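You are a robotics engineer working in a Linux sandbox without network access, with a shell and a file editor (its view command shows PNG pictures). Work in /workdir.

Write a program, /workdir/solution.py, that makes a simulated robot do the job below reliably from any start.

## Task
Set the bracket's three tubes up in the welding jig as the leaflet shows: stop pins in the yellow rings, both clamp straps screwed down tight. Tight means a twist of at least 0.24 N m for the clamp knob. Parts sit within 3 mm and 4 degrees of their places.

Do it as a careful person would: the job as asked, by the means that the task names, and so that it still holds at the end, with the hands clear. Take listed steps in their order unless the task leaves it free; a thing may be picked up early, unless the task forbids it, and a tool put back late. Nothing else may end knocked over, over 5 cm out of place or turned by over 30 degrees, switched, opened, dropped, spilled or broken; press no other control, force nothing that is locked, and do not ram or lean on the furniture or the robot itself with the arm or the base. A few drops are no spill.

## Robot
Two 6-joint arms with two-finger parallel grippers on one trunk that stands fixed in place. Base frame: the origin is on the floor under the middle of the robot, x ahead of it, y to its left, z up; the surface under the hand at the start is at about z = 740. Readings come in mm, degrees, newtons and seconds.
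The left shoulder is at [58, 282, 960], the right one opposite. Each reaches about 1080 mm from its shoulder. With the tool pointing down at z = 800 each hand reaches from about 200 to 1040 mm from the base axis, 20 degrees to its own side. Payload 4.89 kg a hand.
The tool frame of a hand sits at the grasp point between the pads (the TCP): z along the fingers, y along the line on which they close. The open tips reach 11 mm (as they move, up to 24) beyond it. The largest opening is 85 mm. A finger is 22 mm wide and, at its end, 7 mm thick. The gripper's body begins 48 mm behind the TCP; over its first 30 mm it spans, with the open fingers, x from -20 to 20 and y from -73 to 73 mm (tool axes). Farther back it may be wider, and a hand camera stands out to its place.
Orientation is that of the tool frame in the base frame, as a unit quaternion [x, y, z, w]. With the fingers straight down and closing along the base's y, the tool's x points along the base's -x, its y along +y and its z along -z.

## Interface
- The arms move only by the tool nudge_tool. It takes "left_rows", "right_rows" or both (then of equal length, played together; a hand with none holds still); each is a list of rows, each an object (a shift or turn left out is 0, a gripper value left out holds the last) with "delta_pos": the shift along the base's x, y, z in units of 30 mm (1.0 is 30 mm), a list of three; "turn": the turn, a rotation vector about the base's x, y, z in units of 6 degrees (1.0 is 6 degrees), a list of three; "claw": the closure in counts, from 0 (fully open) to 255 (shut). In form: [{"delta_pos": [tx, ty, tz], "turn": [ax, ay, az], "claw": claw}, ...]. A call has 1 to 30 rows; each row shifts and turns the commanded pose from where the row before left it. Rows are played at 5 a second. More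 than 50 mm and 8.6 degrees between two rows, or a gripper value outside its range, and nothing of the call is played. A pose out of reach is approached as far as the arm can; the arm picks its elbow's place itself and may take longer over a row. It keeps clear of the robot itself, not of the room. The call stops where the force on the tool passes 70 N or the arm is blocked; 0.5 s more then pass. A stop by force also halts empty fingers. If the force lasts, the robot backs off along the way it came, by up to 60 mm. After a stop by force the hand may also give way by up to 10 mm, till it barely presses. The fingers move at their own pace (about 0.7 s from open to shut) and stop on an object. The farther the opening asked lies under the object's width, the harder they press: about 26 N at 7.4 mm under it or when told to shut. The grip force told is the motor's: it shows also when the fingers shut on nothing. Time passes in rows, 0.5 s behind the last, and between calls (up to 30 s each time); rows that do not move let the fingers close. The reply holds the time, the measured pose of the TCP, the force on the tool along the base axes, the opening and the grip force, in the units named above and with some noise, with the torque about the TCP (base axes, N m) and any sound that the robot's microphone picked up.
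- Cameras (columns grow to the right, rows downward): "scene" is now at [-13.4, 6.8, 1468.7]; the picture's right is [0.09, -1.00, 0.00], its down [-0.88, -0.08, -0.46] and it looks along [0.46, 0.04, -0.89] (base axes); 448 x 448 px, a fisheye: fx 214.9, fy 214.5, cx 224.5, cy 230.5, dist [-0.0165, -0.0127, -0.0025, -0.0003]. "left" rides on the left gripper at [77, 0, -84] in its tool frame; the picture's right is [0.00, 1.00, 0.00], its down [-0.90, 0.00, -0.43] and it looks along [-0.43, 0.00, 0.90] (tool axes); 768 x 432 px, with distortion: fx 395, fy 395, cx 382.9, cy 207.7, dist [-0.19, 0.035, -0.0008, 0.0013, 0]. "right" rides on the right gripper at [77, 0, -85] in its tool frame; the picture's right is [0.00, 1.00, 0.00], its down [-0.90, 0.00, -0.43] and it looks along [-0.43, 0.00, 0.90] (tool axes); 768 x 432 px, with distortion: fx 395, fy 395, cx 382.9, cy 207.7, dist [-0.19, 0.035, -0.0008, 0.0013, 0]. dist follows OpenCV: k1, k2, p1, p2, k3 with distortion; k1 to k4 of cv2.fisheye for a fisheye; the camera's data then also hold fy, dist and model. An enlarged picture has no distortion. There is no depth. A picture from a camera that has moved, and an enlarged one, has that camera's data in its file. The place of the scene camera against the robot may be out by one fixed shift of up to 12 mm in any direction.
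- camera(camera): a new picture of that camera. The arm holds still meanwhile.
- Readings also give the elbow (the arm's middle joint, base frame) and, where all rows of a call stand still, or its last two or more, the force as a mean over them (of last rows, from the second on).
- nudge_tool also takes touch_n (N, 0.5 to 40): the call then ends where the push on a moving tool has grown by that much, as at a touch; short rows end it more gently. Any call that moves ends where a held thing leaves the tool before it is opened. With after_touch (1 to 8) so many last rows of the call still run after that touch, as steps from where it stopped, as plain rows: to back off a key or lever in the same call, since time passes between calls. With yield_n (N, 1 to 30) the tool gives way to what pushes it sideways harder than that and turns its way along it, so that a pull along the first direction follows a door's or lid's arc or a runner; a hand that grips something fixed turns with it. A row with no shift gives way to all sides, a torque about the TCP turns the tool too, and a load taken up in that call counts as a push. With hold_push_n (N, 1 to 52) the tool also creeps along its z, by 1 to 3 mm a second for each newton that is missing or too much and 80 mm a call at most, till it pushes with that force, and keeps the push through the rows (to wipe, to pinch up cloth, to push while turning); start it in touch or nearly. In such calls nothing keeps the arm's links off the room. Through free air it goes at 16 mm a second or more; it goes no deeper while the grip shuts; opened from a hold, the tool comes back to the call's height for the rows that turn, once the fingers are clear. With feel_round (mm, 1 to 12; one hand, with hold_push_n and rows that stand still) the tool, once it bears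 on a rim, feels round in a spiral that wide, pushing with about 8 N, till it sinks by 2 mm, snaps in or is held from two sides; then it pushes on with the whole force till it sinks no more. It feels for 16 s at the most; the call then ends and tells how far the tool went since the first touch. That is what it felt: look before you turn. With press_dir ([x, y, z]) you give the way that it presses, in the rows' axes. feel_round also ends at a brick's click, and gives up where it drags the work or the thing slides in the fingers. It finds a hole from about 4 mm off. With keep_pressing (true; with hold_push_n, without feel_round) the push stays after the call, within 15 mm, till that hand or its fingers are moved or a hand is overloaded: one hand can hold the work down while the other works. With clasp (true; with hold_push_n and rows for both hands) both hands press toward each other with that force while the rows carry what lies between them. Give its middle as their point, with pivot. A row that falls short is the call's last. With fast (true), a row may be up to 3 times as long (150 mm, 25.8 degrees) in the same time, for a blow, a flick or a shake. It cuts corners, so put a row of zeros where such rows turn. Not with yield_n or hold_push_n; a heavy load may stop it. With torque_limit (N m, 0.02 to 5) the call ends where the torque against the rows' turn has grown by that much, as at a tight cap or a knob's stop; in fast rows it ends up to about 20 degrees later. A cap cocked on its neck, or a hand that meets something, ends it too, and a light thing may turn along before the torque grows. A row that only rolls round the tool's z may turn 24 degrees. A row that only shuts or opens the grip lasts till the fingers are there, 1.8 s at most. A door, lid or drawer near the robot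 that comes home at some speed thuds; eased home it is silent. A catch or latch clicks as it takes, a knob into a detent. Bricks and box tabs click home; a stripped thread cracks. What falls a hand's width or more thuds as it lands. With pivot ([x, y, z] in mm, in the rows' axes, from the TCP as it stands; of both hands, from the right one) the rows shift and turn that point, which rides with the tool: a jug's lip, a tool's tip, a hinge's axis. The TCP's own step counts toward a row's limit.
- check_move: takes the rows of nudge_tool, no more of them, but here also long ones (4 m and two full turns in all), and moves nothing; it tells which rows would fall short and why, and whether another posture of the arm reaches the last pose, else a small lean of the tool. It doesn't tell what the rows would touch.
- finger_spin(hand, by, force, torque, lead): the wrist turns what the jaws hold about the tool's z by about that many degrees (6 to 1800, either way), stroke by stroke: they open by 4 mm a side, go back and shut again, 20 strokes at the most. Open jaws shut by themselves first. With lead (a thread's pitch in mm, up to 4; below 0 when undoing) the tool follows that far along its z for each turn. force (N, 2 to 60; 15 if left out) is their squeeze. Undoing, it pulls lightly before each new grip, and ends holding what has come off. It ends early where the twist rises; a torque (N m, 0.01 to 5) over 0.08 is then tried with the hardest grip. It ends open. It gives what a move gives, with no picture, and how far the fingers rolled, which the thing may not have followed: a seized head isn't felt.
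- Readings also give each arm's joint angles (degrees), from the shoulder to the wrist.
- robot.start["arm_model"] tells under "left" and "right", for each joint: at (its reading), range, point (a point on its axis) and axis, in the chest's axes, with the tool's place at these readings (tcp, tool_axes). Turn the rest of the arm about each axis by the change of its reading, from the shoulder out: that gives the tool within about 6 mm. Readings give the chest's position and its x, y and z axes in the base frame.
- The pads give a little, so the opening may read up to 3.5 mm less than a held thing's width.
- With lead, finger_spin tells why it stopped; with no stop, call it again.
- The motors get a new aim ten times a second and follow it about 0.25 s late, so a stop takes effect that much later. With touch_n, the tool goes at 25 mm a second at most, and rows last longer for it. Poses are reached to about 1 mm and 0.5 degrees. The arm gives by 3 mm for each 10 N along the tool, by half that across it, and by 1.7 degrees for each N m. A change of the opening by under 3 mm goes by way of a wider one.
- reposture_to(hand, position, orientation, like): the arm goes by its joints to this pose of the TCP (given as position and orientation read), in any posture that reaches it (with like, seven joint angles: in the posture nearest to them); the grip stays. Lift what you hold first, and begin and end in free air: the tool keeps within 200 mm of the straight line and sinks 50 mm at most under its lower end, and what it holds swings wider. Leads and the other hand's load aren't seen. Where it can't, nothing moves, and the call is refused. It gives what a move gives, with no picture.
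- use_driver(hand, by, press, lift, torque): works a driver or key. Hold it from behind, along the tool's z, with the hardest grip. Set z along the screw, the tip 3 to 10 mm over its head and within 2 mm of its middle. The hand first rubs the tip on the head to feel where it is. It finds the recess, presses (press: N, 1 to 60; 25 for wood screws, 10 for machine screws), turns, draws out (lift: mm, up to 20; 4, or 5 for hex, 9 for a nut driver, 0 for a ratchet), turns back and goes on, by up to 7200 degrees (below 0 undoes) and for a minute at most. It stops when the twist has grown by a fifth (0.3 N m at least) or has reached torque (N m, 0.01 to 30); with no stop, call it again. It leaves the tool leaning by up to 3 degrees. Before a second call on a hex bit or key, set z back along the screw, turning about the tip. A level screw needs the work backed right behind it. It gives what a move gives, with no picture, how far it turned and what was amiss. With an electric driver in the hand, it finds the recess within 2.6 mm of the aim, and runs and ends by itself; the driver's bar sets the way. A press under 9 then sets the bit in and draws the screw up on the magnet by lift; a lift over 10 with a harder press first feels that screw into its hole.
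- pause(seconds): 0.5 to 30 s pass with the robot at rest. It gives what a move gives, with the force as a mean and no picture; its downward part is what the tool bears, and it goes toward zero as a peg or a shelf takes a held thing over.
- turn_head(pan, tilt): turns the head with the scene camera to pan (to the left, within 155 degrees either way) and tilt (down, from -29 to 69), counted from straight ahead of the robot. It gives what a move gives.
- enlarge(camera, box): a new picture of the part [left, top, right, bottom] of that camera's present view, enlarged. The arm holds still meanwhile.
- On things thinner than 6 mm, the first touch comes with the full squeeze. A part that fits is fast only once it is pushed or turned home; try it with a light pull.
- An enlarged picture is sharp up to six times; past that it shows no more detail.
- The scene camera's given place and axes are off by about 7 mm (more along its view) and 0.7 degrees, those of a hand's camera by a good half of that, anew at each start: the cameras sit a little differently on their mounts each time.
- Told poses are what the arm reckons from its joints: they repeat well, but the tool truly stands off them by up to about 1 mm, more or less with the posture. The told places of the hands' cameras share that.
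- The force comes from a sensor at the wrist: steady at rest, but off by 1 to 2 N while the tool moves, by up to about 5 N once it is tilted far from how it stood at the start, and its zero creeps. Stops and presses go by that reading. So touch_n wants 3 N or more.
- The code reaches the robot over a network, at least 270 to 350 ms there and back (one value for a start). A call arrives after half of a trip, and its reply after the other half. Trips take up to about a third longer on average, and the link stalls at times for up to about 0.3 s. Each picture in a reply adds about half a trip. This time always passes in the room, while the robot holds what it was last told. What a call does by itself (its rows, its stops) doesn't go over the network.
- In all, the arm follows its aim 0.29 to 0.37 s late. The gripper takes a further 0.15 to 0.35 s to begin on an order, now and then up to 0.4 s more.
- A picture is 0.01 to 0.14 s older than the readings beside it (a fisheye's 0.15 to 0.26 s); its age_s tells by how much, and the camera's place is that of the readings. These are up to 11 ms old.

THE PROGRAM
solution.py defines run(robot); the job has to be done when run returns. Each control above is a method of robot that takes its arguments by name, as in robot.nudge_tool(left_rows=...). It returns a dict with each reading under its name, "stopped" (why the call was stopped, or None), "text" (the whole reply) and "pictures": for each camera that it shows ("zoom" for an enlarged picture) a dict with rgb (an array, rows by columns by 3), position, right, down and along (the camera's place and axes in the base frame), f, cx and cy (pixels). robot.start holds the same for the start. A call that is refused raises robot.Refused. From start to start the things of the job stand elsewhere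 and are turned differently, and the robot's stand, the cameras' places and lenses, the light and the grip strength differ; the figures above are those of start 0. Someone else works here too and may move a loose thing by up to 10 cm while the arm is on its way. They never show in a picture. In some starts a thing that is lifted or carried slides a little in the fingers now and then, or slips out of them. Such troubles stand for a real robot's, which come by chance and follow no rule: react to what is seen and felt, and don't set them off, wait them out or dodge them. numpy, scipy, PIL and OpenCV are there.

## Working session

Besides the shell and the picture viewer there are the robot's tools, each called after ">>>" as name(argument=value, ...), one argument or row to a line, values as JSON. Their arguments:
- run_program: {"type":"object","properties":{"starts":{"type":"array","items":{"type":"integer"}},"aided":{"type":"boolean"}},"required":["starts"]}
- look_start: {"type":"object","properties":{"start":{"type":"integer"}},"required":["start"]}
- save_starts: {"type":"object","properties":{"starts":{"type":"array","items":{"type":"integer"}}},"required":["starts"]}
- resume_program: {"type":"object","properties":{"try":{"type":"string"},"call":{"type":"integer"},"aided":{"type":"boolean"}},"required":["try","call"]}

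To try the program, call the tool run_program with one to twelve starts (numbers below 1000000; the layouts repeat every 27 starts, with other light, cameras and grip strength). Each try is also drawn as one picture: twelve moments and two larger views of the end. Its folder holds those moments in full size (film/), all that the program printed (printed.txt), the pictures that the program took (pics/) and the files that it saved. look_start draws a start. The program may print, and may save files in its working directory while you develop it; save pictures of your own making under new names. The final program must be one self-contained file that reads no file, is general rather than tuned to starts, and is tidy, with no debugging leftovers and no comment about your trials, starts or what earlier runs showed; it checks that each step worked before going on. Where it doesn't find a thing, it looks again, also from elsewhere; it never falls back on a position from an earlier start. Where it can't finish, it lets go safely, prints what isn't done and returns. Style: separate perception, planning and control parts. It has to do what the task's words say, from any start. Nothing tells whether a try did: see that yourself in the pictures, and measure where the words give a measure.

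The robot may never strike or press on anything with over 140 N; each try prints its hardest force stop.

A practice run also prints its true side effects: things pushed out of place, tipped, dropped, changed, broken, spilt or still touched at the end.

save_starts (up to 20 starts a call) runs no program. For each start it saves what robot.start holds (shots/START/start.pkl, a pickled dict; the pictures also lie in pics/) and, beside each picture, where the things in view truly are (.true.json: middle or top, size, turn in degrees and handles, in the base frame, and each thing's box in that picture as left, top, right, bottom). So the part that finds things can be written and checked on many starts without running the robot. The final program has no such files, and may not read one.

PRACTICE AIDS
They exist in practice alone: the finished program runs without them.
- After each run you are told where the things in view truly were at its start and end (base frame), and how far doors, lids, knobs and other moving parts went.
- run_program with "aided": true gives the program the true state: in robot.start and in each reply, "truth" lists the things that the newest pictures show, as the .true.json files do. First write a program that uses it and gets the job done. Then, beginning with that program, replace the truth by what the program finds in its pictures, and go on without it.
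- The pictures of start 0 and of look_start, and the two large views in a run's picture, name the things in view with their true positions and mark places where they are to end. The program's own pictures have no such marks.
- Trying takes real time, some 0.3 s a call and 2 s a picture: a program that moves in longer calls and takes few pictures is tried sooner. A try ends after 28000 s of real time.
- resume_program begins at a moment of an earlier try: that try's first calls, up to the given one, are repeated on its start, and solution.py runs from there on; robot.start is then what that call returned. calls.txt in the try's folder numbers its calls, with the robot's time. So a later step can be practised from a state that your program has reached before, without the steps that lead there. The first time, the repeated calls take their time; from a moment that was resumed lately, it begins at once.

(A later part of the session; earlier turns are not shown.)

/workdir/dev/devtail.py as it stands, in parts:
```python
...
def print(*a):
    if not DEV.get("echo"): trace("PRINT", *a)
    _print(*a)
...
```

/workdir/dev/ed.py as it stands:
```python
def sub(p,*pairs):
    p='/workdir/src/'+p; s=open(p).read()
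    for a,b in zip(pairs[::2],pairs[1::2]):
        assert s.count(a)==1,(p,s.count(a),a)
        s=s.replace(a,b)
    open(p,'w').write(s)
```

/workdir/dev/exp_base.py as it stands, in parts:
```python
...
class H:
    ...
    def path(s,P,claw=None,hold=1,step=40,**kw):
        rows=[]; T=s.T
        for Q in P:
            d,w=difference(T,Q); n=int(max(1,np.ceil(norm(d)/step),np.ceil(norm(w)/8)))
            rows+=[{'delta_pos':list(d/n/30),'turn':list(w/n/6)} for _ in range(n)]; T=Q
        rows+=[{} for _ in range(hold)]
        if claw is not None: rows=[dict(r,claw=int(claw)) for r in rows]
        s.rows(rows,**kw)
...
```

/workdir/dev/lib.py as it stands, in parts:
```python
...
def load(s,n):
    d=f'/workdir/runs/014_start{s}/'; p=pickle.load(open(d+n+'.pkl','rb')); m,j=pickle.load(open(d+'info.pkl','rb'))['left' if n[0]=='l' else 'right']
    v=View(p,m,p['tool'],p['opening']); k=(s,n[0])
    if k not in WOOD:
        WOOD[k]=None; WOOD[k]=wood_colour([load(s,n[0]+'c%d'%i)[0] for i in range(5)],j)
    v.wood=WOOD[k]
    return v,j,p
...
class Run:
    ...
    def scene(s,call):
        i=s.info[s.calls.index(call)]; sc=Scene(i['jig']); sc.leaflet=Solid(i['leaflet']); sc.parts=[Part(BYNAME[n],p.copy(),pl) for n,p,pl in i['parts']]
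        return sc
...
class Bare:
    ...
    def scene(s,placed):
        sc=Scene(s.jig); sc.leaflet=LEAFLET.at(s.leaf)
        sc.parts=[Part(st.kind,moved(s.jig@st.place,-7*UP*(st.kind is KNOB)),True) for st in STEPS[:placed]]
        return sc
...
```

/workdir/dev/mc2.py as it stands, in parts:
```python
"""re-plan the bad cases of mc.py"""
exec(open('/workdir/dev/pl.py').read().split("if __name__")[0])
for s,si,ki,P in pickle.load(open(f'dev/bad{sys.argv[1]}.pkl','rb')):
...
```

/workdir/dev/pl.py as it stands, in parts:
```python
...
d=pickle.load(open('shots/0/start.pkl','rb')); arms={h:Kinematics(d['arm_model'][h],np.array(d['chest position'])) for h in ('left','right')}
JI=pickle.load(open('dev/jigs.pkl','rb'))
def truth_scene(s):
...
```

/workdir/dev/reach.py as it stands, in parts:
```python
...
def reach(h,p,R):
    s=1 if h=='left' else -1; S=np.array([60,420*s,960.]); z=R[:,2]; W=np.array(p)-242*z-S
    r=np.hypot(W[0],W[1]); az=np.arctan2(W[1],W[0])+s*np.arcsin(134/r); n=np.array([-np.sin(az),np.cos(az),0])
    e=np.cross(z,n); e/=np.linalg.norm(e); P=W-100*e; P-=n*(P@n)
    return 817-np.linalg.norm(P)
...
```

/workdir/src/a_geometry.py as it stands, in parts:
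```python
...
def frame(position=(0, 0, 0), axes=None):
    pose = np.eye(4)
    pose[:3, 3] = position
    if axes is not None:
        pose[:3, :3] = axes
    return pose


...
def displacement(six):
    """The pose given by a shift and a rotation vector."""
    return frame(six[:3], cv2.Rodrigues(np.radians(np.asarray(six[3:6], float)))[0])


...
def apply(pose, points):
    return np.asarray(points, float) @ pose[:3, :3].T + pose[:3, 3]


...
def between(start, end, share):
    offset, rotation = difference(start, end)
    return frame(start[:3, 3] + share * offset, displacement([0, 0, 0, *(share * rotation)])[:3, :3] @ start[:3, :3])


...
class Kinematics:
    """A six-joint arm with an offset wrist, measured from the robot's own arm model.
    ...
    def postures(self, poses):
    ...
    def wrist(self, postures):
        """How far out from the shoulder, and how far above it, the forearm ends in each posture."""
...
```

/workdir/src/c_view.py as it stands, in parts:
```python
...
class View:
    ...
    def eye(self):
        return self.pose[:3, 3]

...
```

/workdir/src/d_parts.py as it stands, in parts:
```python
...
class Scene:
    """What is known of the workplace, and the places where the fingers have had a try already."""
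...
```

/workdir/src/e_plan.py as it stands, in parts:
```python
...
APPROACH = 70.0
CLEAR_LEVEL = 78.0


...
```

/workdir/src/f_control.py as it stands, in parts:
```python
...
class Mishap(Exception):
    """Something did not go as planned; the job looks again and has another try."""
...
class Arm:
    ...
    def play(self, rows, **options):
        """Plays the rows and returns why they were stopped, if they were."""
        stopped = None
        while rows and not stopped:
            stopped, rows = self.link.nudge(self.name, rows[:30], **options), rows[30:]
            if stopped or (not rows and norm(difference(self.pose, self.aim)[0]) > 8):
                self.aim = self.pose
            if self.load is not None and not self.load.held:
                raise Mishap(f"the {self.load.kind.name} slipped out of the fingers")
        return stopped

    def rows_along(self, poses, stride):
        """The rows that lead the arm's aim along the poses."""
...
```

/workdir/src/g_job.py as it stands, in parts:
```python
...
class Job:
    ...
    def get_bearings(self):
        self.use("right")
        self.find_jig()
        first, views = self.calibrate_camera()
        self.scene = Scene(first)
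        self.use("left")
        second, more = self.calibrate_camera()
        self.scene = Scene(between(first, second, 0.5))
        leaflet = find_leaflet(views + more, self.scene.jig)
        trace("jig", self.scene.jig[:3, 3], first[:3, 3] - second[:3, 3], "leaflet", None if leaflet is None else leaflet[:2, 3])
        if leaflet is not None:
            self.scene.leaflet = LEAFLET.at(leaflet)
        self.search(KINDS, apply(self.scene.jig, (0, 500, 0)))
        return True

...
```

```bash
cd /workdir && sed -n 1,60p runs/042_start54008/trace.txt | cut -c1-260; sed -n 110,140p runs/042_start54008/calls.txt | cut -c1-260; ls runs/042_start54008 runs/042_start54008/film; cat dev/devtail.py
```

```text
[25] jig [863.3  98.8 756. ] [ 0.  -0.2  0.8] leaflet [1025.4  170.5]
[30] search [774. 479. 756.] [(' knob', [837.0, -74.0, 752.0], 0), ('strap', [812.0, -125.0, 758.0], 0), (' tube', [819.0, 319.0, 752.0], 0), ('brace', [758.0, 413.0, 752.0], 0)]
[35] search [1014.   478.5  756. ] [(' knob', [836.0, -76.0, 752.0], 0), ('strap', [812.0, -125.0, 758.0], 0), (' tube', [819.0, 319.0, 752.0], 0), ('brace', [761.0, 413.0, 752.0], 0), (' knob', [714.0, -170.0, 752.0], 0), (' tube', [1017.0, 504.0, 752.0], 0)]
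[41] search [773.3  99.  756. ] [(' knob', [837.0, -73.0, 752.0], 0), ('strap', [812.0, -125.0, 758.0], 0), (' tube', [820.0, 317.0, 752.0], 0), ('brace', [761.0, 412.0, 752.0], 0), (' knob', [713.0, -170.0, 752.0], 0), (' tube', [1017.0, 504.0, 752.0], 0), ('
[41] == stop pin for the long tube 111.2
[48] pick stop pin [ 807.2 -348.1  771.5] 0 right True 3.9 tilt 30 corr [0.1 0.1 0. ] 1.0 TRUE-this [-0.3  1.1  0. ] yaw 0 tilt 0
[51] close True 1.0 [37.5 21.7 37.5 22.5] [ 0.3 -0.   0.1]
[55] in hand True 0.99 [-0.2 -0.2 -0.2] [-0. -0.  0.] jig [0.  0.3 0.6] TRUE-this [-0.1  0.9 -0.3] yaw 0 tilt 0
[59] placed [-0.   0.4 -0.5] [0.1 0.4 0.7]
[67] sits stop pin True 1.0 [-0.  -0.1 -1.5] [ 0.  -0.   0.1] TRUE-this [-0.2  1.4  0. ] yaw 0 tilt 0
[67] == stop pin for the short tube 187.2
[74] pick stop pin [ 829.  -279.2  771.5] 0 right True 3.7 tilt 20 corr [ 0.5 -0.2 -0.1] 1.0 TRUE-this [-0.5  0.4  0.1] yaw 0 tilt 0
[77] close True 1.0 [34.5  7.  40.1 18.3] [ 0.2 -0.1  0.2]
[80] STOP stopped in row 8 (right hand): the held thing left the tool; the commanded pose is now the measured one
[80] PRINT Trouble: the stop pin slipped out of the fingers.
[83] == stop pin for the short tube 226.6
[95] pick stop pin [ 892.5 -276.4  771.5] 0 right True 3.7 tilt 20 corr [ 0.5 -0.5 -0. ] 1.0 TRUE-this [-1.   0.8  0.1] yaw 0 tilt 0
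[98] close True 1.0 [40.1 19.4 40.1 18.3] [-0.1  0.5  0.3]
[101] STOP stopped in row 8 (right hand): the held thing left the tool; the commanded pose is now the measured one
[101] PRINT Trouble: the stop pin slipped out of the fingers.
[104] == stop pin for the short tube 279.7
[116] pick stop pin [ 830.  -242.4  752.4] 0 right True 22.2 tilt 20 corr [-0.2 -0.3 -0.1] 0.97 TRUE-this [-0.1  1.5  0.1] yaw 0 tilt 90
[119] close True 0.9 [32.3 16.  35.   0. ] [-0.4 -1.  -0. ]
[124] in hand True 0.97 [ 0.4 -0.3 -4.6] [-0.1 -0.2 -0. ] jig [-0.1  0.3  0.8] TRUE-this [-0.9  0.1  0.7] yaw 0 tilt 1
[127] STOP stopped in row 9 (right hand): the arm was blocked (forearm on something outside); the commanded pose is now the measured one
[128] STOP stopped in row 3 (right hand): the arm was blocked (forearm on something outside); the commanded pose is now the measured one
[128] PRINT Trouble: the stop pin missed its seat.
[131] PRINT Trouble: the stop pin slipped out of the fingers.
[134] == stop pin for the short tube 409.6
[135] PRINT Trouble: the right arm did not get where it should (it fell short).
[135] == stop pin for the short tube 415.9
[147] pick stop pin [721.2 159.8 760.2] 29 left True 4.8 tilt 24 corr [-0.2  0.1  0. ] 1.0 TRUE-this [0.  0.8 0.2] yaw 0 tilt 62
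[151] close True 1.0 [37.7 22.5 36.5 21.7] [ 0.1  0.  -0.1]
[155] in hand True 0.93 [-0.2 -0.2 -0.2] [-0.1 -0.  -0. ] jig [ 0.   0.2 -0.1] TRUE-this [0.3 0.1 0.1] yaw 0 tilt 0
[159] placed [ 0.  -0.  -0.1] [0.9 0.6 1.2]
[166] sits stop pin True 0.97 [ 0.3 -0.3 -1.7] [-0.1 -0.   0.1] TRUE-this [0.5 0.1 0. ] yaw 0 tilt 0
[166] == long tube 501.8
[172] pick long tube [819.6 318.  752.5] 0 left True 5.7 tilt 20 corr [-0.7  0.1  0. ] 1.0 TRUE-this [0.1 0.9 0. ] yaw 0 tilt 0
[176] close True 1.0 [ 0.  98.5  0.  95.9] [-0.1  0.4 -1. ]
[180] in hand True 0.78 [-0.1  0.  -1.1] [0.3 0.  0. ] jig [-0.5  0.  -0.6] TRUE-this [ 0.6 -0.2  0.9] yaw -0 tilt 1
[195] placed [-0.1  1.1 -0.3] [-1.7 -4.3 -0.2]
[202] sits long tube True 0.97 [-0.3  0.4 -0. ] [ 0.   0.  -0.1] TRUE-this [-0.3  0.8  0. ] yaw 0 tilt 0
[202] == short tube 587.6
[209] pick short tube [1016.9  504.5  752.5] 0 left True 5.5 tilt 10 corr [ 0.4 -0.3  0. ] 0.98 TRUE-this [-0.3  0.8  0. ] yaw 0 tilt 0
[212] close True 0.79 [  0.  109.9   0.  110. ] [-0.1 -0.3 -0.5]
[217] in hand True 0.94 [-0.  -0.2  0.1] [ 0.1 -0.5 -0.1] jig [-0.1  0.3 -0.5] TRUE-this [0.3 0.2 0.1] yaw 0 tilt 0
[233] placed [-0.6 -0.3  2.8] [-1.4 -0.6 -1.3]
[240] sits short tube True 0.98 [-0.7  0.3 -0. ] [-0.  -0.  -0.7] TRUE-this [-0.5  1.2  0. ] yaw -1 tilt 0
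[240] == brace 673.1
[246] pick brace [759.5 412.9 752.5] 0 left True 2.4 tilt 0 corr [0.2 0.5 0.3] 0.94 TRUE-this [-0.8  0.6 -0.3] yaw 0 tilt 0
[250] close True 0.91 [ 33.8  76.4   0.  101.2] [-0.3  0.1 -0.6]
[254] in hand True 0.97 [-0.1 -0.3 -0.3] [0.3 0.1 0.4] jig [-0.1  0.5 -0.5] TRUE-this [0.  0.7 0.2] yaw -0 tilt 0
[269] placed [-0.8 -0.2  0.9] [-0.9 -3.2  2.4]
[276] sits brace True 0.98 [ 0.  0. -0.] [-0.   0.  -0.1] TRUE-this [-0.   0.6  0. ] yaw 0 tilt 0
[276] == stop pin for the brace 750.0
[283] pick stop pin [ 872.8 -206.7  752.5] 0 right False 19.7 tilt 0 corr [ 0.2  0.1 -0.1] 0.97 TRUE-this [-0.1  0.6 -0.4] yaw 0 tilt 90
[287] close True 0.95 [20.9 37.4 26.9 15.7] [ 0.2  0.2 -0.2]
[294] == stop pin for the brace 817.2
[300] pick stop pin [ 788.4 -295.6  752.4] 0 right True 16.3 tilt 30 corr [-0.7  0.5 -0.2] 0.97 TRUE-this [ 0.4  0.6 -0.2] yaw 0 tilt 90
[304] close True 0.8 [30.6 16.2 33.1 19.3] [-1.   0.6  0.1]
110 308.0 s nudge_tool
111 308.4 s camera
112 312.5 s nudge_tool
113 312.9 s camera
114 345.5 s nudge_tool
115 348.9 s nudge_tool
116 349.3 s camera
117 351.0 s nudge_tool
118 355.6 s nudge_tool
119 356.0 s camera
120 358.1 s nudge_tool
121 359.9 s nudge_tool
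122 366.9 s nudge_tool
123 373.8 s nudge_tool
124 374.2 s camera
125 375.9 s nudge_tool
126 380.5 s nudge_tool
127 384.0 s nudge_tool
128 387.4 s nudge_tool
129 390.1 s nudge_tool
130 397.3 s nudge_tool
131 404.4 s nudge_tool
132 405.9 s nudge_tool
133 408.2 s nudge_tool
134 409.6 s nudge_tool
135 415.9 s nudge_tool
136 417.3 s nudge_tool
137 417.7 s camera
138 425.1 s nudge_tool
139 426.6 s nudge_tool
140 427.0 s camera
runs/042_start54008:
calls.txt
film
film.png
log.pkl
pics
printed.txt
solution.py
trace.txt
views.pkl

runs/042_start54008/film:
00_0s.png
01_36s.png
02_91s.png
03_148s.png
04_227s.png
05_387s.png
06_549s.png
07_860s.png
08_1007s.png
09_1178s.png
10_1454s.png
11_1697s.png


# ---- development wrapper
import pickle, traceback
np.set_printoptions(suppress=True, linewidth=250, precision=1)
DEV = {"log": [], "out": [], "views": []}
NAMES_ = {'stop pin': PIN, 'clamp knob': KNOB, 'clamp strap': STRAP, 'long leg tube': LONG, 'short leg tube': SHORT, 'mitred brace': BRACE}
def trace(*a):
    DEV["out"].append(f"[{len(DEV['log'])}] " + " ".join(str(x) for x in a))
    if DEV.get("echo"): print(DEV["out"][-1])
def truth_error(kind, pose):
    c = [t for t in DEV.get("truth") or [] if NAMES_.get(t['name']) is kind]
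    if not c: return ""
    X = apply(pose, (0, 0, -7)) if kind is PIN else pose[:3, 3]
    t = min(c, key=lambda t: norm(np.array(t['centre']) - X)); ctr = np.array(t['centre'], float); ctr[2] = np.mean(t['foot_top_z'])
    return f"TRUE-this {ctr - X} yaw {0 if kind.round else wrapped(t['yaw'] - heading(pose[:3, 0]), 180):.0f} tilt {t['tilt']}"
class Recorder:
    def __init__(s, robot): s.r = robot; s.start = robot.start; s.Refused = robot.Refused
    def __getattr__(s, name):
        def call(**kw):
            out = getattr(s.r, name)(**kw)
            if out.get("truth"): DEV["truth"] = out["truth"]
            DEV["log"].append((name, kw, {k: ({c: {a: b for a, b in p.items() if a != "rgb"} for c, p in v.items()} if k == "pictures" else v) for k, v in out.items()}))
            if out.get("stopped") and "force on the tool changed" not in out["stopped"] and "torque" not in out["stopped"]: trace("STOP", out["stopped"][:200])
            return out
        return call
_print = print
def print(*a):
    if not DEV.get("echo"): trace("PRINT", *a)
    _print(*a)
_look = Arm.look
def _recorded_look(arm, *a, **k):
    view = _look(arm, *a, **k); scene = DEV["job"].scene
    DEV["views"].append((view, dict(call=len(DEV["log"]), hand=arm.name, jig=scene.jig, leaflet=scene.leaflet.points, truth=DEV.get("truth"),
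        parts=[(p.kind.name, p.pose.copy(), p.placed) for p in scene.parts], load=arm.load and (arm.load.kind.name, arm.load.pose))))
    for old, _ in DEV["views"][:-14]:
        for key in ("channels", "log_colour", "likeness"): old.__dict__.pop(key, None)
    return view
Arm.look = _recorded_look
def dump_views(path):
    pickle.dump([{**info, **{k: getattr(v, k) for k in ("told", "pose", "focal", "centre", "distortion", "size", "tool", "opening", "wood")}} for v, info in DEV["views"]], open(path, "wb"))
def run(robot):
    try:
        DEV["job"] = Job(Recorder(robot))
        DEV["job"].run()
    except Exception:
        print(traceback.format_exc()[-1200:])
    finally:
        if not DEV.get("echo"):
            open("trace.txt", "w").write("\n".join(DEV["out"]) + "\n")
            pickle.dump(({k: v for k, v in robot.start.items() if k != "pictures"}, DEV["log"]), open("log.pkl", "wb"))
            dump_views("views.pkl")
```

View /workdir/runs/042_start54008/film.png

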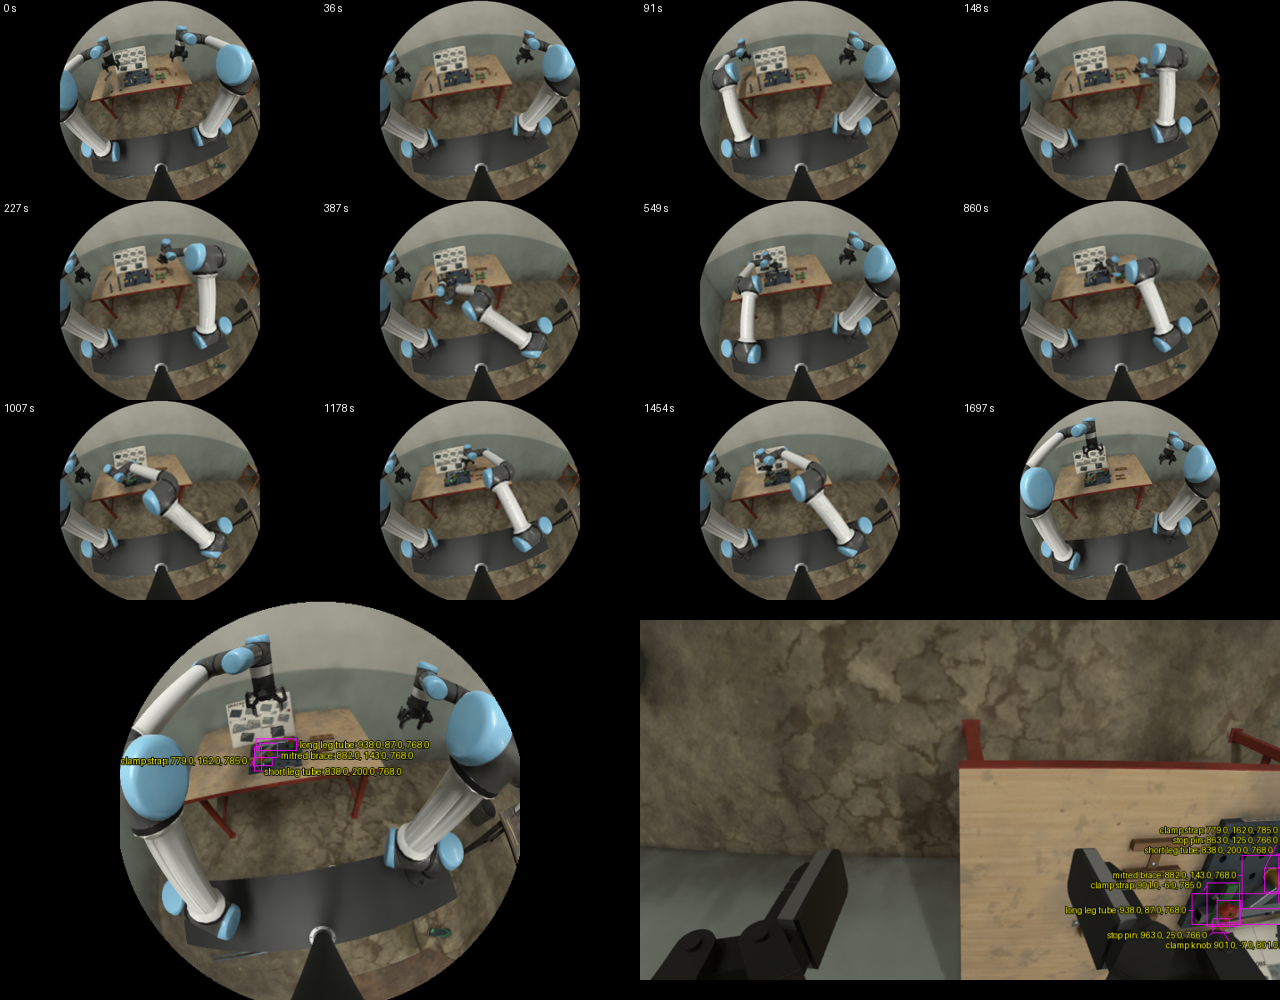

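View /workdir/runs/042_start54008/film/05_387s.png

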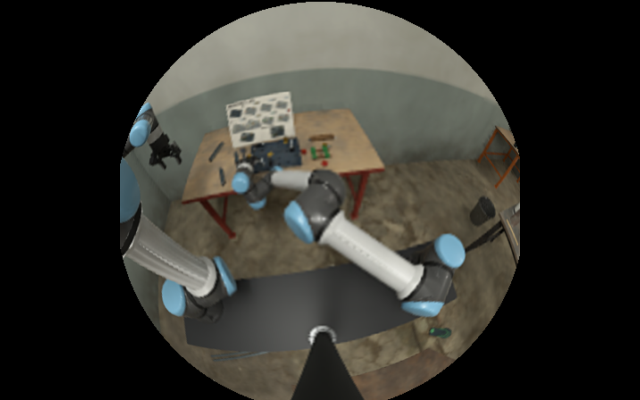

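```bash
cd /workdir && cat src/a_geometry.py && python - <<'EOF'
import pickle,numpy as np
from scipy.spatial.transform import Rotation
np.set_printoptions(suppress=True,precision=2,linewidth=220)
st,log=pickle.load(open('runs/042_start54008/log.pkl','rb'))
for i in range(121,137):
    n,kw,o=log[i]
    R=Rotation.from_quat(o['right_orientation']).as_matrix()
    print(i+1,n,{k:v for k,v in kw.items() if 'rows' not in k},o['right_position'],'z',R[:,2],'x',R[:,0],'el',o['right_elbow'],o['right_joint angles'],o['right_wrist_force'],o['right_gripper_width'],(o['stopped'] or '')[:80])
print(st['arm_model']['right'])
EOF
grep -l "blocked" runs/*/trace.txt | xargs grep -h -c blocked | wc -l; grep "blocked" runs/*/trace.txt | cut -c1-150
```

```text
"""Sets a bracket's three tubes up in the welding jig, in the order of the jig's leaflet.

Parts of this file: geometry and models, perception, planning, control, and the job itself.
Lengths are in mm and angles in degrees; a pose is a 4 x 4 matrix in the robot's base frame.
"""
from dataclasses import dataclass
from functools import cached_property, lru_cache, partial
from itertools import cycle, islice, product

import cv2
import numpy as np
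from scipy.ndimage import map_coordinates
from scipy.optimize import least_squares
from scipy.spatial import ConvexHull
from scipy.spatial.transform import Rotation

# ======================================================================================
# Geometry
# ======================================================================================

UP = np.array([0.0, 0.0, 1.0])


def frame(position=(0, 0, 0), axes=None):
    pose = np.eye(4)
    pose[:3, 3] = position
    if axes is not None:
        pose[:3, :3] = axes
    return pose


def shift(x, y, z):
    return frame((x, y, z))


def turn(axis, degrees):
    """A turn about the "x", "y" or "z" axis."""
    i, j = {"x": (1, 2), "y": (2, 0), "z": (0, 1)}[axis]
    cos, sin = np.cos(np.radians(degrees)), np.sin(np.radians(degrees))
    pose = np.eye(4)
    pose[i, i], pose[i, j], pose[j, i], pose[j, j] = cos, -sin, sin, cos
    return pose


def displacement(six):
    """The pose given by a shift and a rotation vector."""
    return frame(six[:3], cv2.Rodrigues(np.radians(np.asarray(six[3:6], float)))[0])


def inverse(pose):
    return frame(-pose[:3, :3].T @ pose[:3, 3], pose[:3, :3].T)


def apply(pose, points):
    return np.asarray(points, float) @ pose[:3, :3].T + pose[:3, 3]


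def moved(pose, by):
    return frame(by) @ pose


def difference(start, end):
    """The shift and the rotation vector, in base axes, that lead from one pose to another."""
    rotation = Rotation.from_matrix(end[:3, :3] @ start[:3, :3].T)
    return end[:3, 3] - start[:3, 3], rotation.as_rotvec(degrees=True)


def between(start, end, share):
    offset, rotation = difference(start, end)
    return frame(start[:3, 3] + share * offset, displacement([0, 0, 0, *(share * rotation)])[:3, :3] @ start[:3, :3])


def norm(vector):
    return float(np.linalg.norm(vector))


def wrapped(degrees, period=360.0):
    return (degrees + period / 2) % period - period / 2


def heading(vector):
    return float(np.degrees(np.arctan2(vector[1], vector[0])))


def angle_between(a, b):
    return float(np.degrees(np.arccos(np.clip(np.dot(a, b) / (norm(a) * norm(b)), -1, 1))))


def circle(radius, z, count=24):
    angles = np.linspace(0, 2 * np.pi, count, endpoint=False)
    return np.column_stack([radius * np.cos(angles), radius * np.sin(angles), np.full(count, float(z))])


def corners(xs, ys, zs):
    return np.array(list(product(xs, ys, zs)), float)


FINGERS_DOWN = turn("y", 180)


class Kinematics:
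    """A six-joint arm with an offset wrist, measured from the robot's own arm model.

    A posture is (azimuth of the arm's plane, the tool's distance along that plane, its height,
    the wrist's pitch, side tilt and roll).
    """

    def __init__(self, model, chest):
        points, axes = np.array(model["point"]), np.array(model["axis"])
        normal = axes[1]

        def in_plane(vector):
            return norm(vector - normal * (vector @ normal))

        self.shoulder = points[0] + chest
        self.upper_arm, self.forearm = in_plane(points[3] - points[1]), in_plane(points[4] - points[3])
        self.side_offset = (points[5] - points[0]) @ normal
        self.wrist_link = abs((points[6] - points[5]) @ axes[5])
        self.hand_length = abs((points[5] - np.array(model["tcp"])) @ axes[6])
        self.bend_limit, self.roll_limit = model["range"][4][1], min(np.abs(model["range"][6]))

    def postures(self, poses):
        poses = np.asarray(poses)
        tool = poses[..., :3, 3] - self.shoulder
        wrist = tool - self.hand_length * poses[..., :3, 2]
        radius = np.maximum(np.hypot(wrist[..., 0], wrist[..., 1]), abs(self.side_offset))
        azimuth = np.arctan2(wrist[..., 1], wrist[..., 0]) - np.arcsin(self.side_offset / radius)
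        cos, sin = np.cos(azimuth)[..., None], np.sin(azimuth)[..., None]
        axes = poses[..., :3, :3] @ FINGERS_DOWN[:3, :3]
        along = cos * axes[..., 0, :] + sin * axes[..., 1, :]
        across = cos * axes[..., 1, :] - sin * axes[..., 0, :]
        return np.stack([np.degrees(azimuth),
                         tool[..., 0] * cos[..., 0] + tool[..., 1] * sin[..., 0],
                         poses[..., 2, 3],
                         np.degrees(np.arctan2(along[..., 2], axes[..., 2, 2])),
                         np.degrees(np.arcsin(np.clip(-across[..., 2], -1, 1))),
                         np.degrees(np.arctan2(across[..., 0], across[..., 1]))], -1)

    def pose(self, posture):
        azimuth, distance, height, pitch, tilt, roll = posture
        wrist = turn("y", pitch) @ turn("x", tilt) @ turn("z", roll) @ FINGERS_DOWN
        place = shift(distance, self.side_offset + self.hand_length * wrist[1, 2], height - self.shoulder[2])
        return frame(self.shoulder) @ turn("z", azimuth) @ place @ wrist

    def wrist(self, postures):
        """How far out from the shoulder, and how far above it, the forearm ends in each posture."""
        postures = np.asarray(postures)
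        pitch, tilt = np.radians(postures[..., 3]), np.radians(postures[..., 4])
        hand = self.hand_length * np.cos(tilt)
        out = postures[..., 1] + hand * np.sin(pitch) - self.wrist_link * np.cos(pitch)
        up = postures[..., 2] - self.shoulder[2] + hand * np.cos(pitch) + self.wrist_link * np.sin(pitch)
        return out, up

    def spare_reach(self, postures):
        """How much farther out the tool could be in each posture."""
        out, up = self.wrist(postures)
        return np.sqrt(np.maximum((self.upper_arm + self.forearm) ** 2 - up ** 2, 0)) - out

    def wrist_bend(self, postures):
        """The angle of the joint at the forearm's end."""
        out, up = self.wrist(postures)
        distance = np.hypot(out, up)
        cosine = (self.forearm ** 2 + distance ** 2 - self.upper_arm ** 2) / (2 * self.forearm * distance)
        return np.degrees(np.arctan2(out, up) + np.arccos(np.clip(cosine, -1, 1))) - postures[..., 3]

    def reaches(self, poses, spare=4.0, spare_roll=4.0):
        postures = self.postures(poses)
        return ((self.spare_reach(postures) >= spare) & (postures[..., 1] > 380)
                & (self.wrist_bend(postures) < self.bend_limit - 6) & (np.abs(postures[..., 4]) < 65)
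                & (np.abs(postures[..., 5]) <= self.roll_limit - spare_roll))
122 nudge_tool {} [848.7, -19.2, 875.5] z [ 0.58 -0.25 -0.77] x [-0.65 -0.72 -0.25] el [372.0, -261.0, 1201.2] [25.8, 55.5, 0.0, 62.5, 146.0, 118.6, -24.4] [-0.4, -0.1, -1.5] 24.8 
123 nudge_tool {} [795.2, 224.3, 873.6] z [ 0.94 -0.   -0.34] x [0.34 0.   0.94] el [363.0, -134.1, 1044.1] [42.4, 78.6, 0.0, 38.6, 181.5, 129.4, -163.2] [-0.5, -1.5, -1.6] 24.4 
1
runs/042_start54008/trace.txt:[127] STOP stopped in row 9 (right hand): the arm was blocked (forearm on something outside); the commanded pose is now 
runs/042_start54008/trace.txt:[128] STOP stopped in row 3 (right hand): the arm was blocked (forearm on something outside); the commanded pose is now Traceback (most recent call last):
  File "<stdin>", line 7, in <module>
KeyError: 'right_orientation'
```

```bash
cd /workdir && cat > dev/fore.py <<'EOF'
exec(open('/workdir/dev/lib.py').read())
def joints(st,hand,angles):
    m=st['arm_model'][hand]; P=np.array(m['point'],float); A=np.array(m['axis'],float); T=np.eye(4); out=[]
    for p,a,q,q0 in zip(P,A,angles,m['at']):
        out.append(apply(T,p)+st['chest position']); T=T@frame(p)@displacement([0,0,0,*(a*(q-q0))])@frame(-p)
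    return np.array(out)
if __name__=='__main__':
    st,log=pickle.load(open('runs/042_start54008/log.pkl','rb'))
    K=Kinematics(st['arm_model']['right'],np.array(st['chest position'])); print(vars(K)); print(st['arm_model']['right'])
    for i in range(121,137):
        n,kw,o=log[i]
        if 'right_orientation' not in o: continue
        R=Rotation.from_quat(o['right_orientation']).as_matrix(); T=frame(o['right_position'],R); J=joints(st,'right',o['right_joint angles'])
        print(i+1,{k:v for k,v in kw.items() if 'rows' not in k},o['right_position'],'post',K.postures(T),'J4',J[4],'J5',J[5],'J6',J[6],'up',round(K.wrist(K.postures(T))[1]+960),o['right_wrist_force'],o['right_gripper_width'],(o['stopped'] or '')[:50])
    rows=[]
    for d in sorted(glob.glob('runs/0[2-4]*_start*')):
        if not os.path.exists(d+'/log.pkl'): continue
        st,log=pickle.load(open(d+'/log.pkl','rb')); best=(1e9,)
        for i,(n,kw,o) in enumerate(log):
            for h in ('left','right'):
                if h+'_rows' in kw and h+'_joint angles' in o:
                    J=joints(st,h,o[h+'_joint angles']); best=min(best,(round(J[4][2]),i+1,h,J[4].round().tolist()))
        rows.append((best,d))
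    for r in sorted(rows)[:25]: print(r)
    print(len(rows))
EOF
python dev/fore.py
```

```text
{'shoulder': array([  60.1, -419.9,  960. ]), 'upper_arm': 425.02226551693025, 'forearm': 391.97531356654036, 'side_offset': np.float64(133.98022), 'wrist_link': np.float64(100.00464), 'hand_length': np.float64(242.0097), 'bend_limit': 273.0, 'roll_limit': np.float64(175.0)}
{'at': [0.88, 11.43, 0.0, 88.79, 100.23, 90.01, 0.92], 'range': [[-170.0, 170.0], [-95.0, 112.0], [0.0, 0.0], [2.0, 164.0], [-66.0, 273.0], [-170.0, 170.0], [-175.0, 175.0]], 'point': [[60.0, -420.0, 0.0], [57.9, -282.0, 0.0], [57.9, -282.0, 0.0], [144.1, -411.7, 416.6], [529.8, -405.7, 347.0], [527.9, -278.8, 347.0], [627.9, -277.2, 247.0]], 'axis': [[0.0, 0.0, 1.0], [-0.0154, 0.9999, 0.0], [0.0, 0.0, 0.0], [-0.0154, 0.9999, 0.0], [0.0154, -0.9999, 0.0], [-0.9999, -0.0154, -0.0001], [0.0001, -0.0002, -1.0]], 'slides': [False, False, False, False, False, False, False], 'tcp': [627.9, -277.3, 105.0], 'tool_axes': [[-1.0, 0.0006, -0.0001], [0.0006, 1.0, -0.0002], [0.0001, -0.0002, -1.0]]}
122 {} [848.7, -19.2, 875.5] post [ 25.8 884.4 875.5 -28.1 -28.6  24.4] J4 [ 683.9 -110.4 1016.7] J5 [ 628.8    3.8 1016.7] J6 [766.2  17.2 986.1] up 1016 [-0.4, -0.1, -1.5] 24.8 
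123 {} [795.2, 224.3, 873.6] post [ 42.4 977.2 873.6 -64.2 -39.4 163.1] J4 [620.4 101.4 864.8] J5 [534.9 195.1 864.9] J6 [661.1 224.5 921.4] up 865 [-0.5, -1.5, -1.6] 24.4 
125 {} [793.5, 224.4, 878.7] post [ 42.4 976.  878.7 -63.6 -39.2 162.7] J4 [619.4 100.4 873.4] J5 [533.8 194.2 873.5] J6 [660.5 224.3 928.7] up 872 [-0.9, -0.8, -2.3] 24.4 
126 {'touch_n': 5.0} [793.6, 224.2, 807.0] post [ 42.4 976.  807.  -63.6 -39.2 162.7] J4 [619.3 100.3 800.7] J5 [533.7 194.  800.8] J6 [660.3 224.1 856.1] up 801 [-0.6, -0.9, -2.0] 24.4 
127 {'touch_n': 5.0} [790.2, 226.1, 820.7] post [ 42.7 974.7 820.7 -64.3 -39.5 162.5] J4 [616.1 102.8 810.9] J5 [530.  196.1 811. ] J6 [656.1 226.1 867.7] up 811 [-0.8, -0.9, -2.1] 24.4 stopped in row 9 (right hand): the arm was blocked
128 {'hold_push_n': 7, 'feel_round': 4, 'press_dir': [0, 0, -1]} [786.5, 227.4, 820.8] post [ 42.9 972.7 820.8 -65.1 -39.6 162.4] J4 [613.2 103.8 809.3] J5 [526.8 196.7 809.3] J6 [652.3 226.4 867.4] up 809 [-0.9, -0.6, -1.8] 24.4 stopped in row 3 (right hand): the arm was blocked
129 {'touch_n': 15.0} [786.4, 227.8, 851.6] post [ 42.9 973.  851.6 -64.9 -39.5 162.2] J4 [613.2 103.8 839.5] J5 [526.9 196.8 839.5] J6 [652.4 226.5 897.4] up 840 [-0.3, -0.7, -2.3] 24.4 
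130 {} [724.1, 175.6, 880.0] post [ 30.3 873.8 880.  -51.9  10.7  20.6] J4 [596.3 -98.4 948.5] J5 [532.3  11.2 948.6] J6 [642.9  97.5 966.4] up 948 [0.1, -1.2, -1.9] 24.4 
131 {} [692.8, 142.6, 880.4] post [  17.3  771.6  880.4  -38.8   62.4 -126.5] J4 [ 653.5 -227.6  904.8] J5 [ 615.8 -106.5  904.8] J6 [691.4  10.  931.7] up 905 [-0.7, -2.6, -0.1] 0.0 
132 {} [693.0, 142.4, 880.3] post [  17.3  771.4  880.3  -38.9   62.6 -126.5] J4 [ 653.5 -227.6  904.8] J5 [ 615.8 -106.5  904.8] J6 [691.4  10.  931.6] up 904 [-0.4, -3.1, -0.2] 9.9 
133 {'touch_n': 10.0} [692.1, 122.0, 890.5] post [  16.   756.7  890.5  -37.2   61.7 -119.2] J4 [ 642.8 -245.4  921.4] J5 [ 607.8 -123.4  921.4] J6 [687.7  -8.9 944. ] up 921 [-0.8, -2.7, -0.3] 9.9 
134 {} [690.5, 97.5, 902.8] post [  14.2  738.2  902.8  -35.1   61.5 -111.1] J4 [ 630.6 -268.2  940.1] J5 [ 599.5 -145.2  940.1] J6 [683.8 -33.2 958.6] up 940 [0.0, -2.4, -0.4] 9.9 
135 {} [726.9, 62.8, 1014.7] post [  19.3  788.8 1014.7    3.1   24.7  -10.6] J4 [ 719.5 -181.5 1239.1] J5 [ 677.6  -61.7 1239.1] J6 [ 753.1    9.3 1142.9] up 1240 [0.1, -0.6, -0.6] 85.3 
136 {} [727.5, 60.4, 1013.9] post [  19.4  789.1 1013.9    5.    23.7  -15.4] J4 [ 726.3 -177.8 1243.3] J5 [ 684.2  -58.  1243.3] J6 [ 757.3   10.4 1143.3] up 1243 [-0.3, -1.0, -0.6] 85.3 
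((688, 75, 'right', [499.0, 85.0, 688.0]), 'runs/023_start18')
((703, 45, 'right', [427.0, -329.0, 703.0]), 'runs/023_start17')
((711, 70, 'right', [375.0, -402.0, 711.0]), 'runs/022_start2')
((799, 99, 'left', [392.0, 341.0, 799.0]), 'runs/041_start36')
((801, 126, 'right', [619.0, 100.0, 801.0]), 'runs/042_start54008')
((805, 93, 'left', [298.0, 558.0, 805.0]), 'runs/041_start32')
((807, 84, 'left', [338.0, 617.0, 807.0]), 'runs/041_start40')
((820, 95, 'right', [373.0, -433.0, 820.0]), 'runs/022_start1')
((849, 218, 'left', [493.0, 125.0, 849.0]), 'runs/027_start68')
((850, 217, 'left', [493.0, 124.0, 850.0]), 'runs/020_start14')
((850, 226, 'right', [644.0, -347.0, 850.0]), 'runs/025_start58')
((856, 197, 'left', [461.0, 71.0, 856.0]), 'runs/027_start74')
((875, 232, 'right', [637.0, -256.0, 875.0]), 'runs/028_start75')
((881, 210, 'right', [674.0, -301.0, 881.0]), 'runs/021_start24')
((890, 384, 'right', [867.0, -462.0, 890.0]), 'runs/025_start78')
((891, 87, 'right', [549.0, -487.0, 891.0]), 'runs/023_start13')
((891, 379, 'right', [867.0, -459.0, 891.0]), 'runs/024_start51')
((894, 92, 'left', [455.0, 140.0, 894.0]), 'runs/023_start6')
((896, 101, 'left', [640.0, 394.0, 896.0]), 'runs/021_start25')
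((897, 102, 'left', [639.0, 392.0, 897.0]), 'runs/025_start79')
((899, 230, 'right', [679.0, -294.0, 899.0]), 'runs/025_start54')
((902, 102, 'right', [717.0, 34.0, 902.0]), 'runs/020_start24')
((903, 265, 'right', [724.0, -413.0, 903.0]), 'runs/021_start10')
((904, 273, 'right', [724.0, -411.0, 904.0]), 'runs/024_start37')
((905, 413, 'left', [519.0, 255.0, 905.0]), 'runs/026_start57')
67
```

```bash
cd /workdir && cp -r src bak/src_042 && python - <<'EOF'
exec(open('dev/ed.py').read())
sub('a_geometry.py', '''        self.bend_limit, self.roll_limit = model["range"][4][1], min(np.abs(model["range"][6]))
''', '''        self.bend_limit, self.roll_limit = model["range"][4][1], min(np.abs(model["range"][6]))
        self.lowest_wrist = 0.0
''',
'''                & (np.abs(postures[..., 5]) <= self.roll_limit - spare_roll))''',
'''                & (np.abs(postures[..., 5]) <= self.roll_limit - spare_roll)
                & (self.shoulder[2] + self.wrist(postures)[1] >= self.lowest_wrist))''')
sub('e_plan.py', '''CLEAR_LEVEL = 78.0
''', '''
# Heights over the jig at which the hand and its load, and the forearm's end, clear all that stands there.
CLEAR_LEVEL, WRIST_LEVEL = 78.0, 120.0
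''')
sub('g_job.py', '''        self.scene = Scene(between(first, second, 0.5))
''', '''        self.scene = Scene(between(first, second, 0.5))
        for kinematics in self.reach.values():
            kinematics.lowest_wrist = self.scene.jig[2, 3] + WRIST_LEVEL
''')
sub('f_control.py', '''                raise Mishap(f"the {self.load.kind.name} slipped out of the fingers")
''', '''                raise Mishap(f"the {self.load.kind.name} slipped out of the fingers")
            if stopped and "blocked" in stopped:
                raise Mishap(f"the {self.name} arm was blocked")
''')
s=open('dev/pl.py').read()
s=s.replace("JI=pickle","for a in arms.values(): a.lowest_wrist=876\nJI=pickle",1); open('dev/pl.py','w').write(s)
EOF
python - <<'EOF'
import pickle,glob,collections,re
c=collections.Counter()
for f in glob.glob('/workdir/runs/0[2-4]*/log.pkl'):
    st,log=pickle.load(open(f,'rb'))
    for n,kw,o in log:
        if o.get('stopped'): c[re.sub(r'[-\d.]+','#',o['stopped'])[:170]]+=1
for k,v in c.most_common(): print(v,k)
EOF
cp dev/pl.out dev/pl_old.out; export OMP_NUM_THREADS=1; (python dev/pl.py 0 1 2 3 4 5 6 7 8 9 10 > dev/pl_a.out 2>&1 &); python dev/pl.py $(seq 11 26) > dev/pl_b.out 2>&1; sleep 20; cat dev/pl_a.out dev/pl_b.out > dev/pl.out; diff <(cut -d' ' -f1- dev/pl_old.out | sed 's/ [0-9]*s / /') <(sed 's/ [0-9]*s / /' dev/pl.out)
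```

```text
1031 stopped in row # (left hand): the force on the tool changed by as much as was asked; the commanded pose now lies on the row's line, as far along as the tool got
443 stopped in row # (right hand): the force on the tool changed by as much as was asked; the commanded pose now lies on the row's line, as far along as the tool got
79 stopped in row # (right hand): the torque grew by the amount asked; the commanded pose is now the measured one
42 stopped in row # (left hand): the torque grew by the amount asked; the commanded pose is now the measured one
18 stopped in row # (right hand): it sank and bears again, or is held from two sides; the commanded pose is now the measured one
12 stopped in row # (left hand): the held thing left the tool; the commanded pose is now the measured one
6 stopped in row # (right hand): the held thing left the tool; the commanded pose is now the measured one
2 stopped in row # (left hand): it sank and bears again, or is held from two sides; the commanded pose is now the measured one
2 stopped in row # (right hand): the arm was blocked (forearm on something outside); the commanded pose is now the measured one
7c7
< 6 [813  50] pin:r c1 t10/10 pin:r c4 t30/30 long:l c3 t10/10 short:l c3 t0/0 brace:l c2 t0/0 pin:l c13 t50/40 strap:r c1 t11/0 strap:r c5 t0/0 knob:r c0 t0/0 [r 0 330] knob:r c0 t0/0 [l 0 330]
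---
> 6 [813  50] pin:r c1 t10/10 pin:r c4 t30/30 long:l c3 t10/10 short:l c3 t0/0 brace:l c2 t0/0 pin:l c15 t30/60 strap:r c1 t11/0 strap:r c5 t0/0 knob:r c0 t0/0 [r 0 330] knob:r c0 t0/0 [l 0 330]
```

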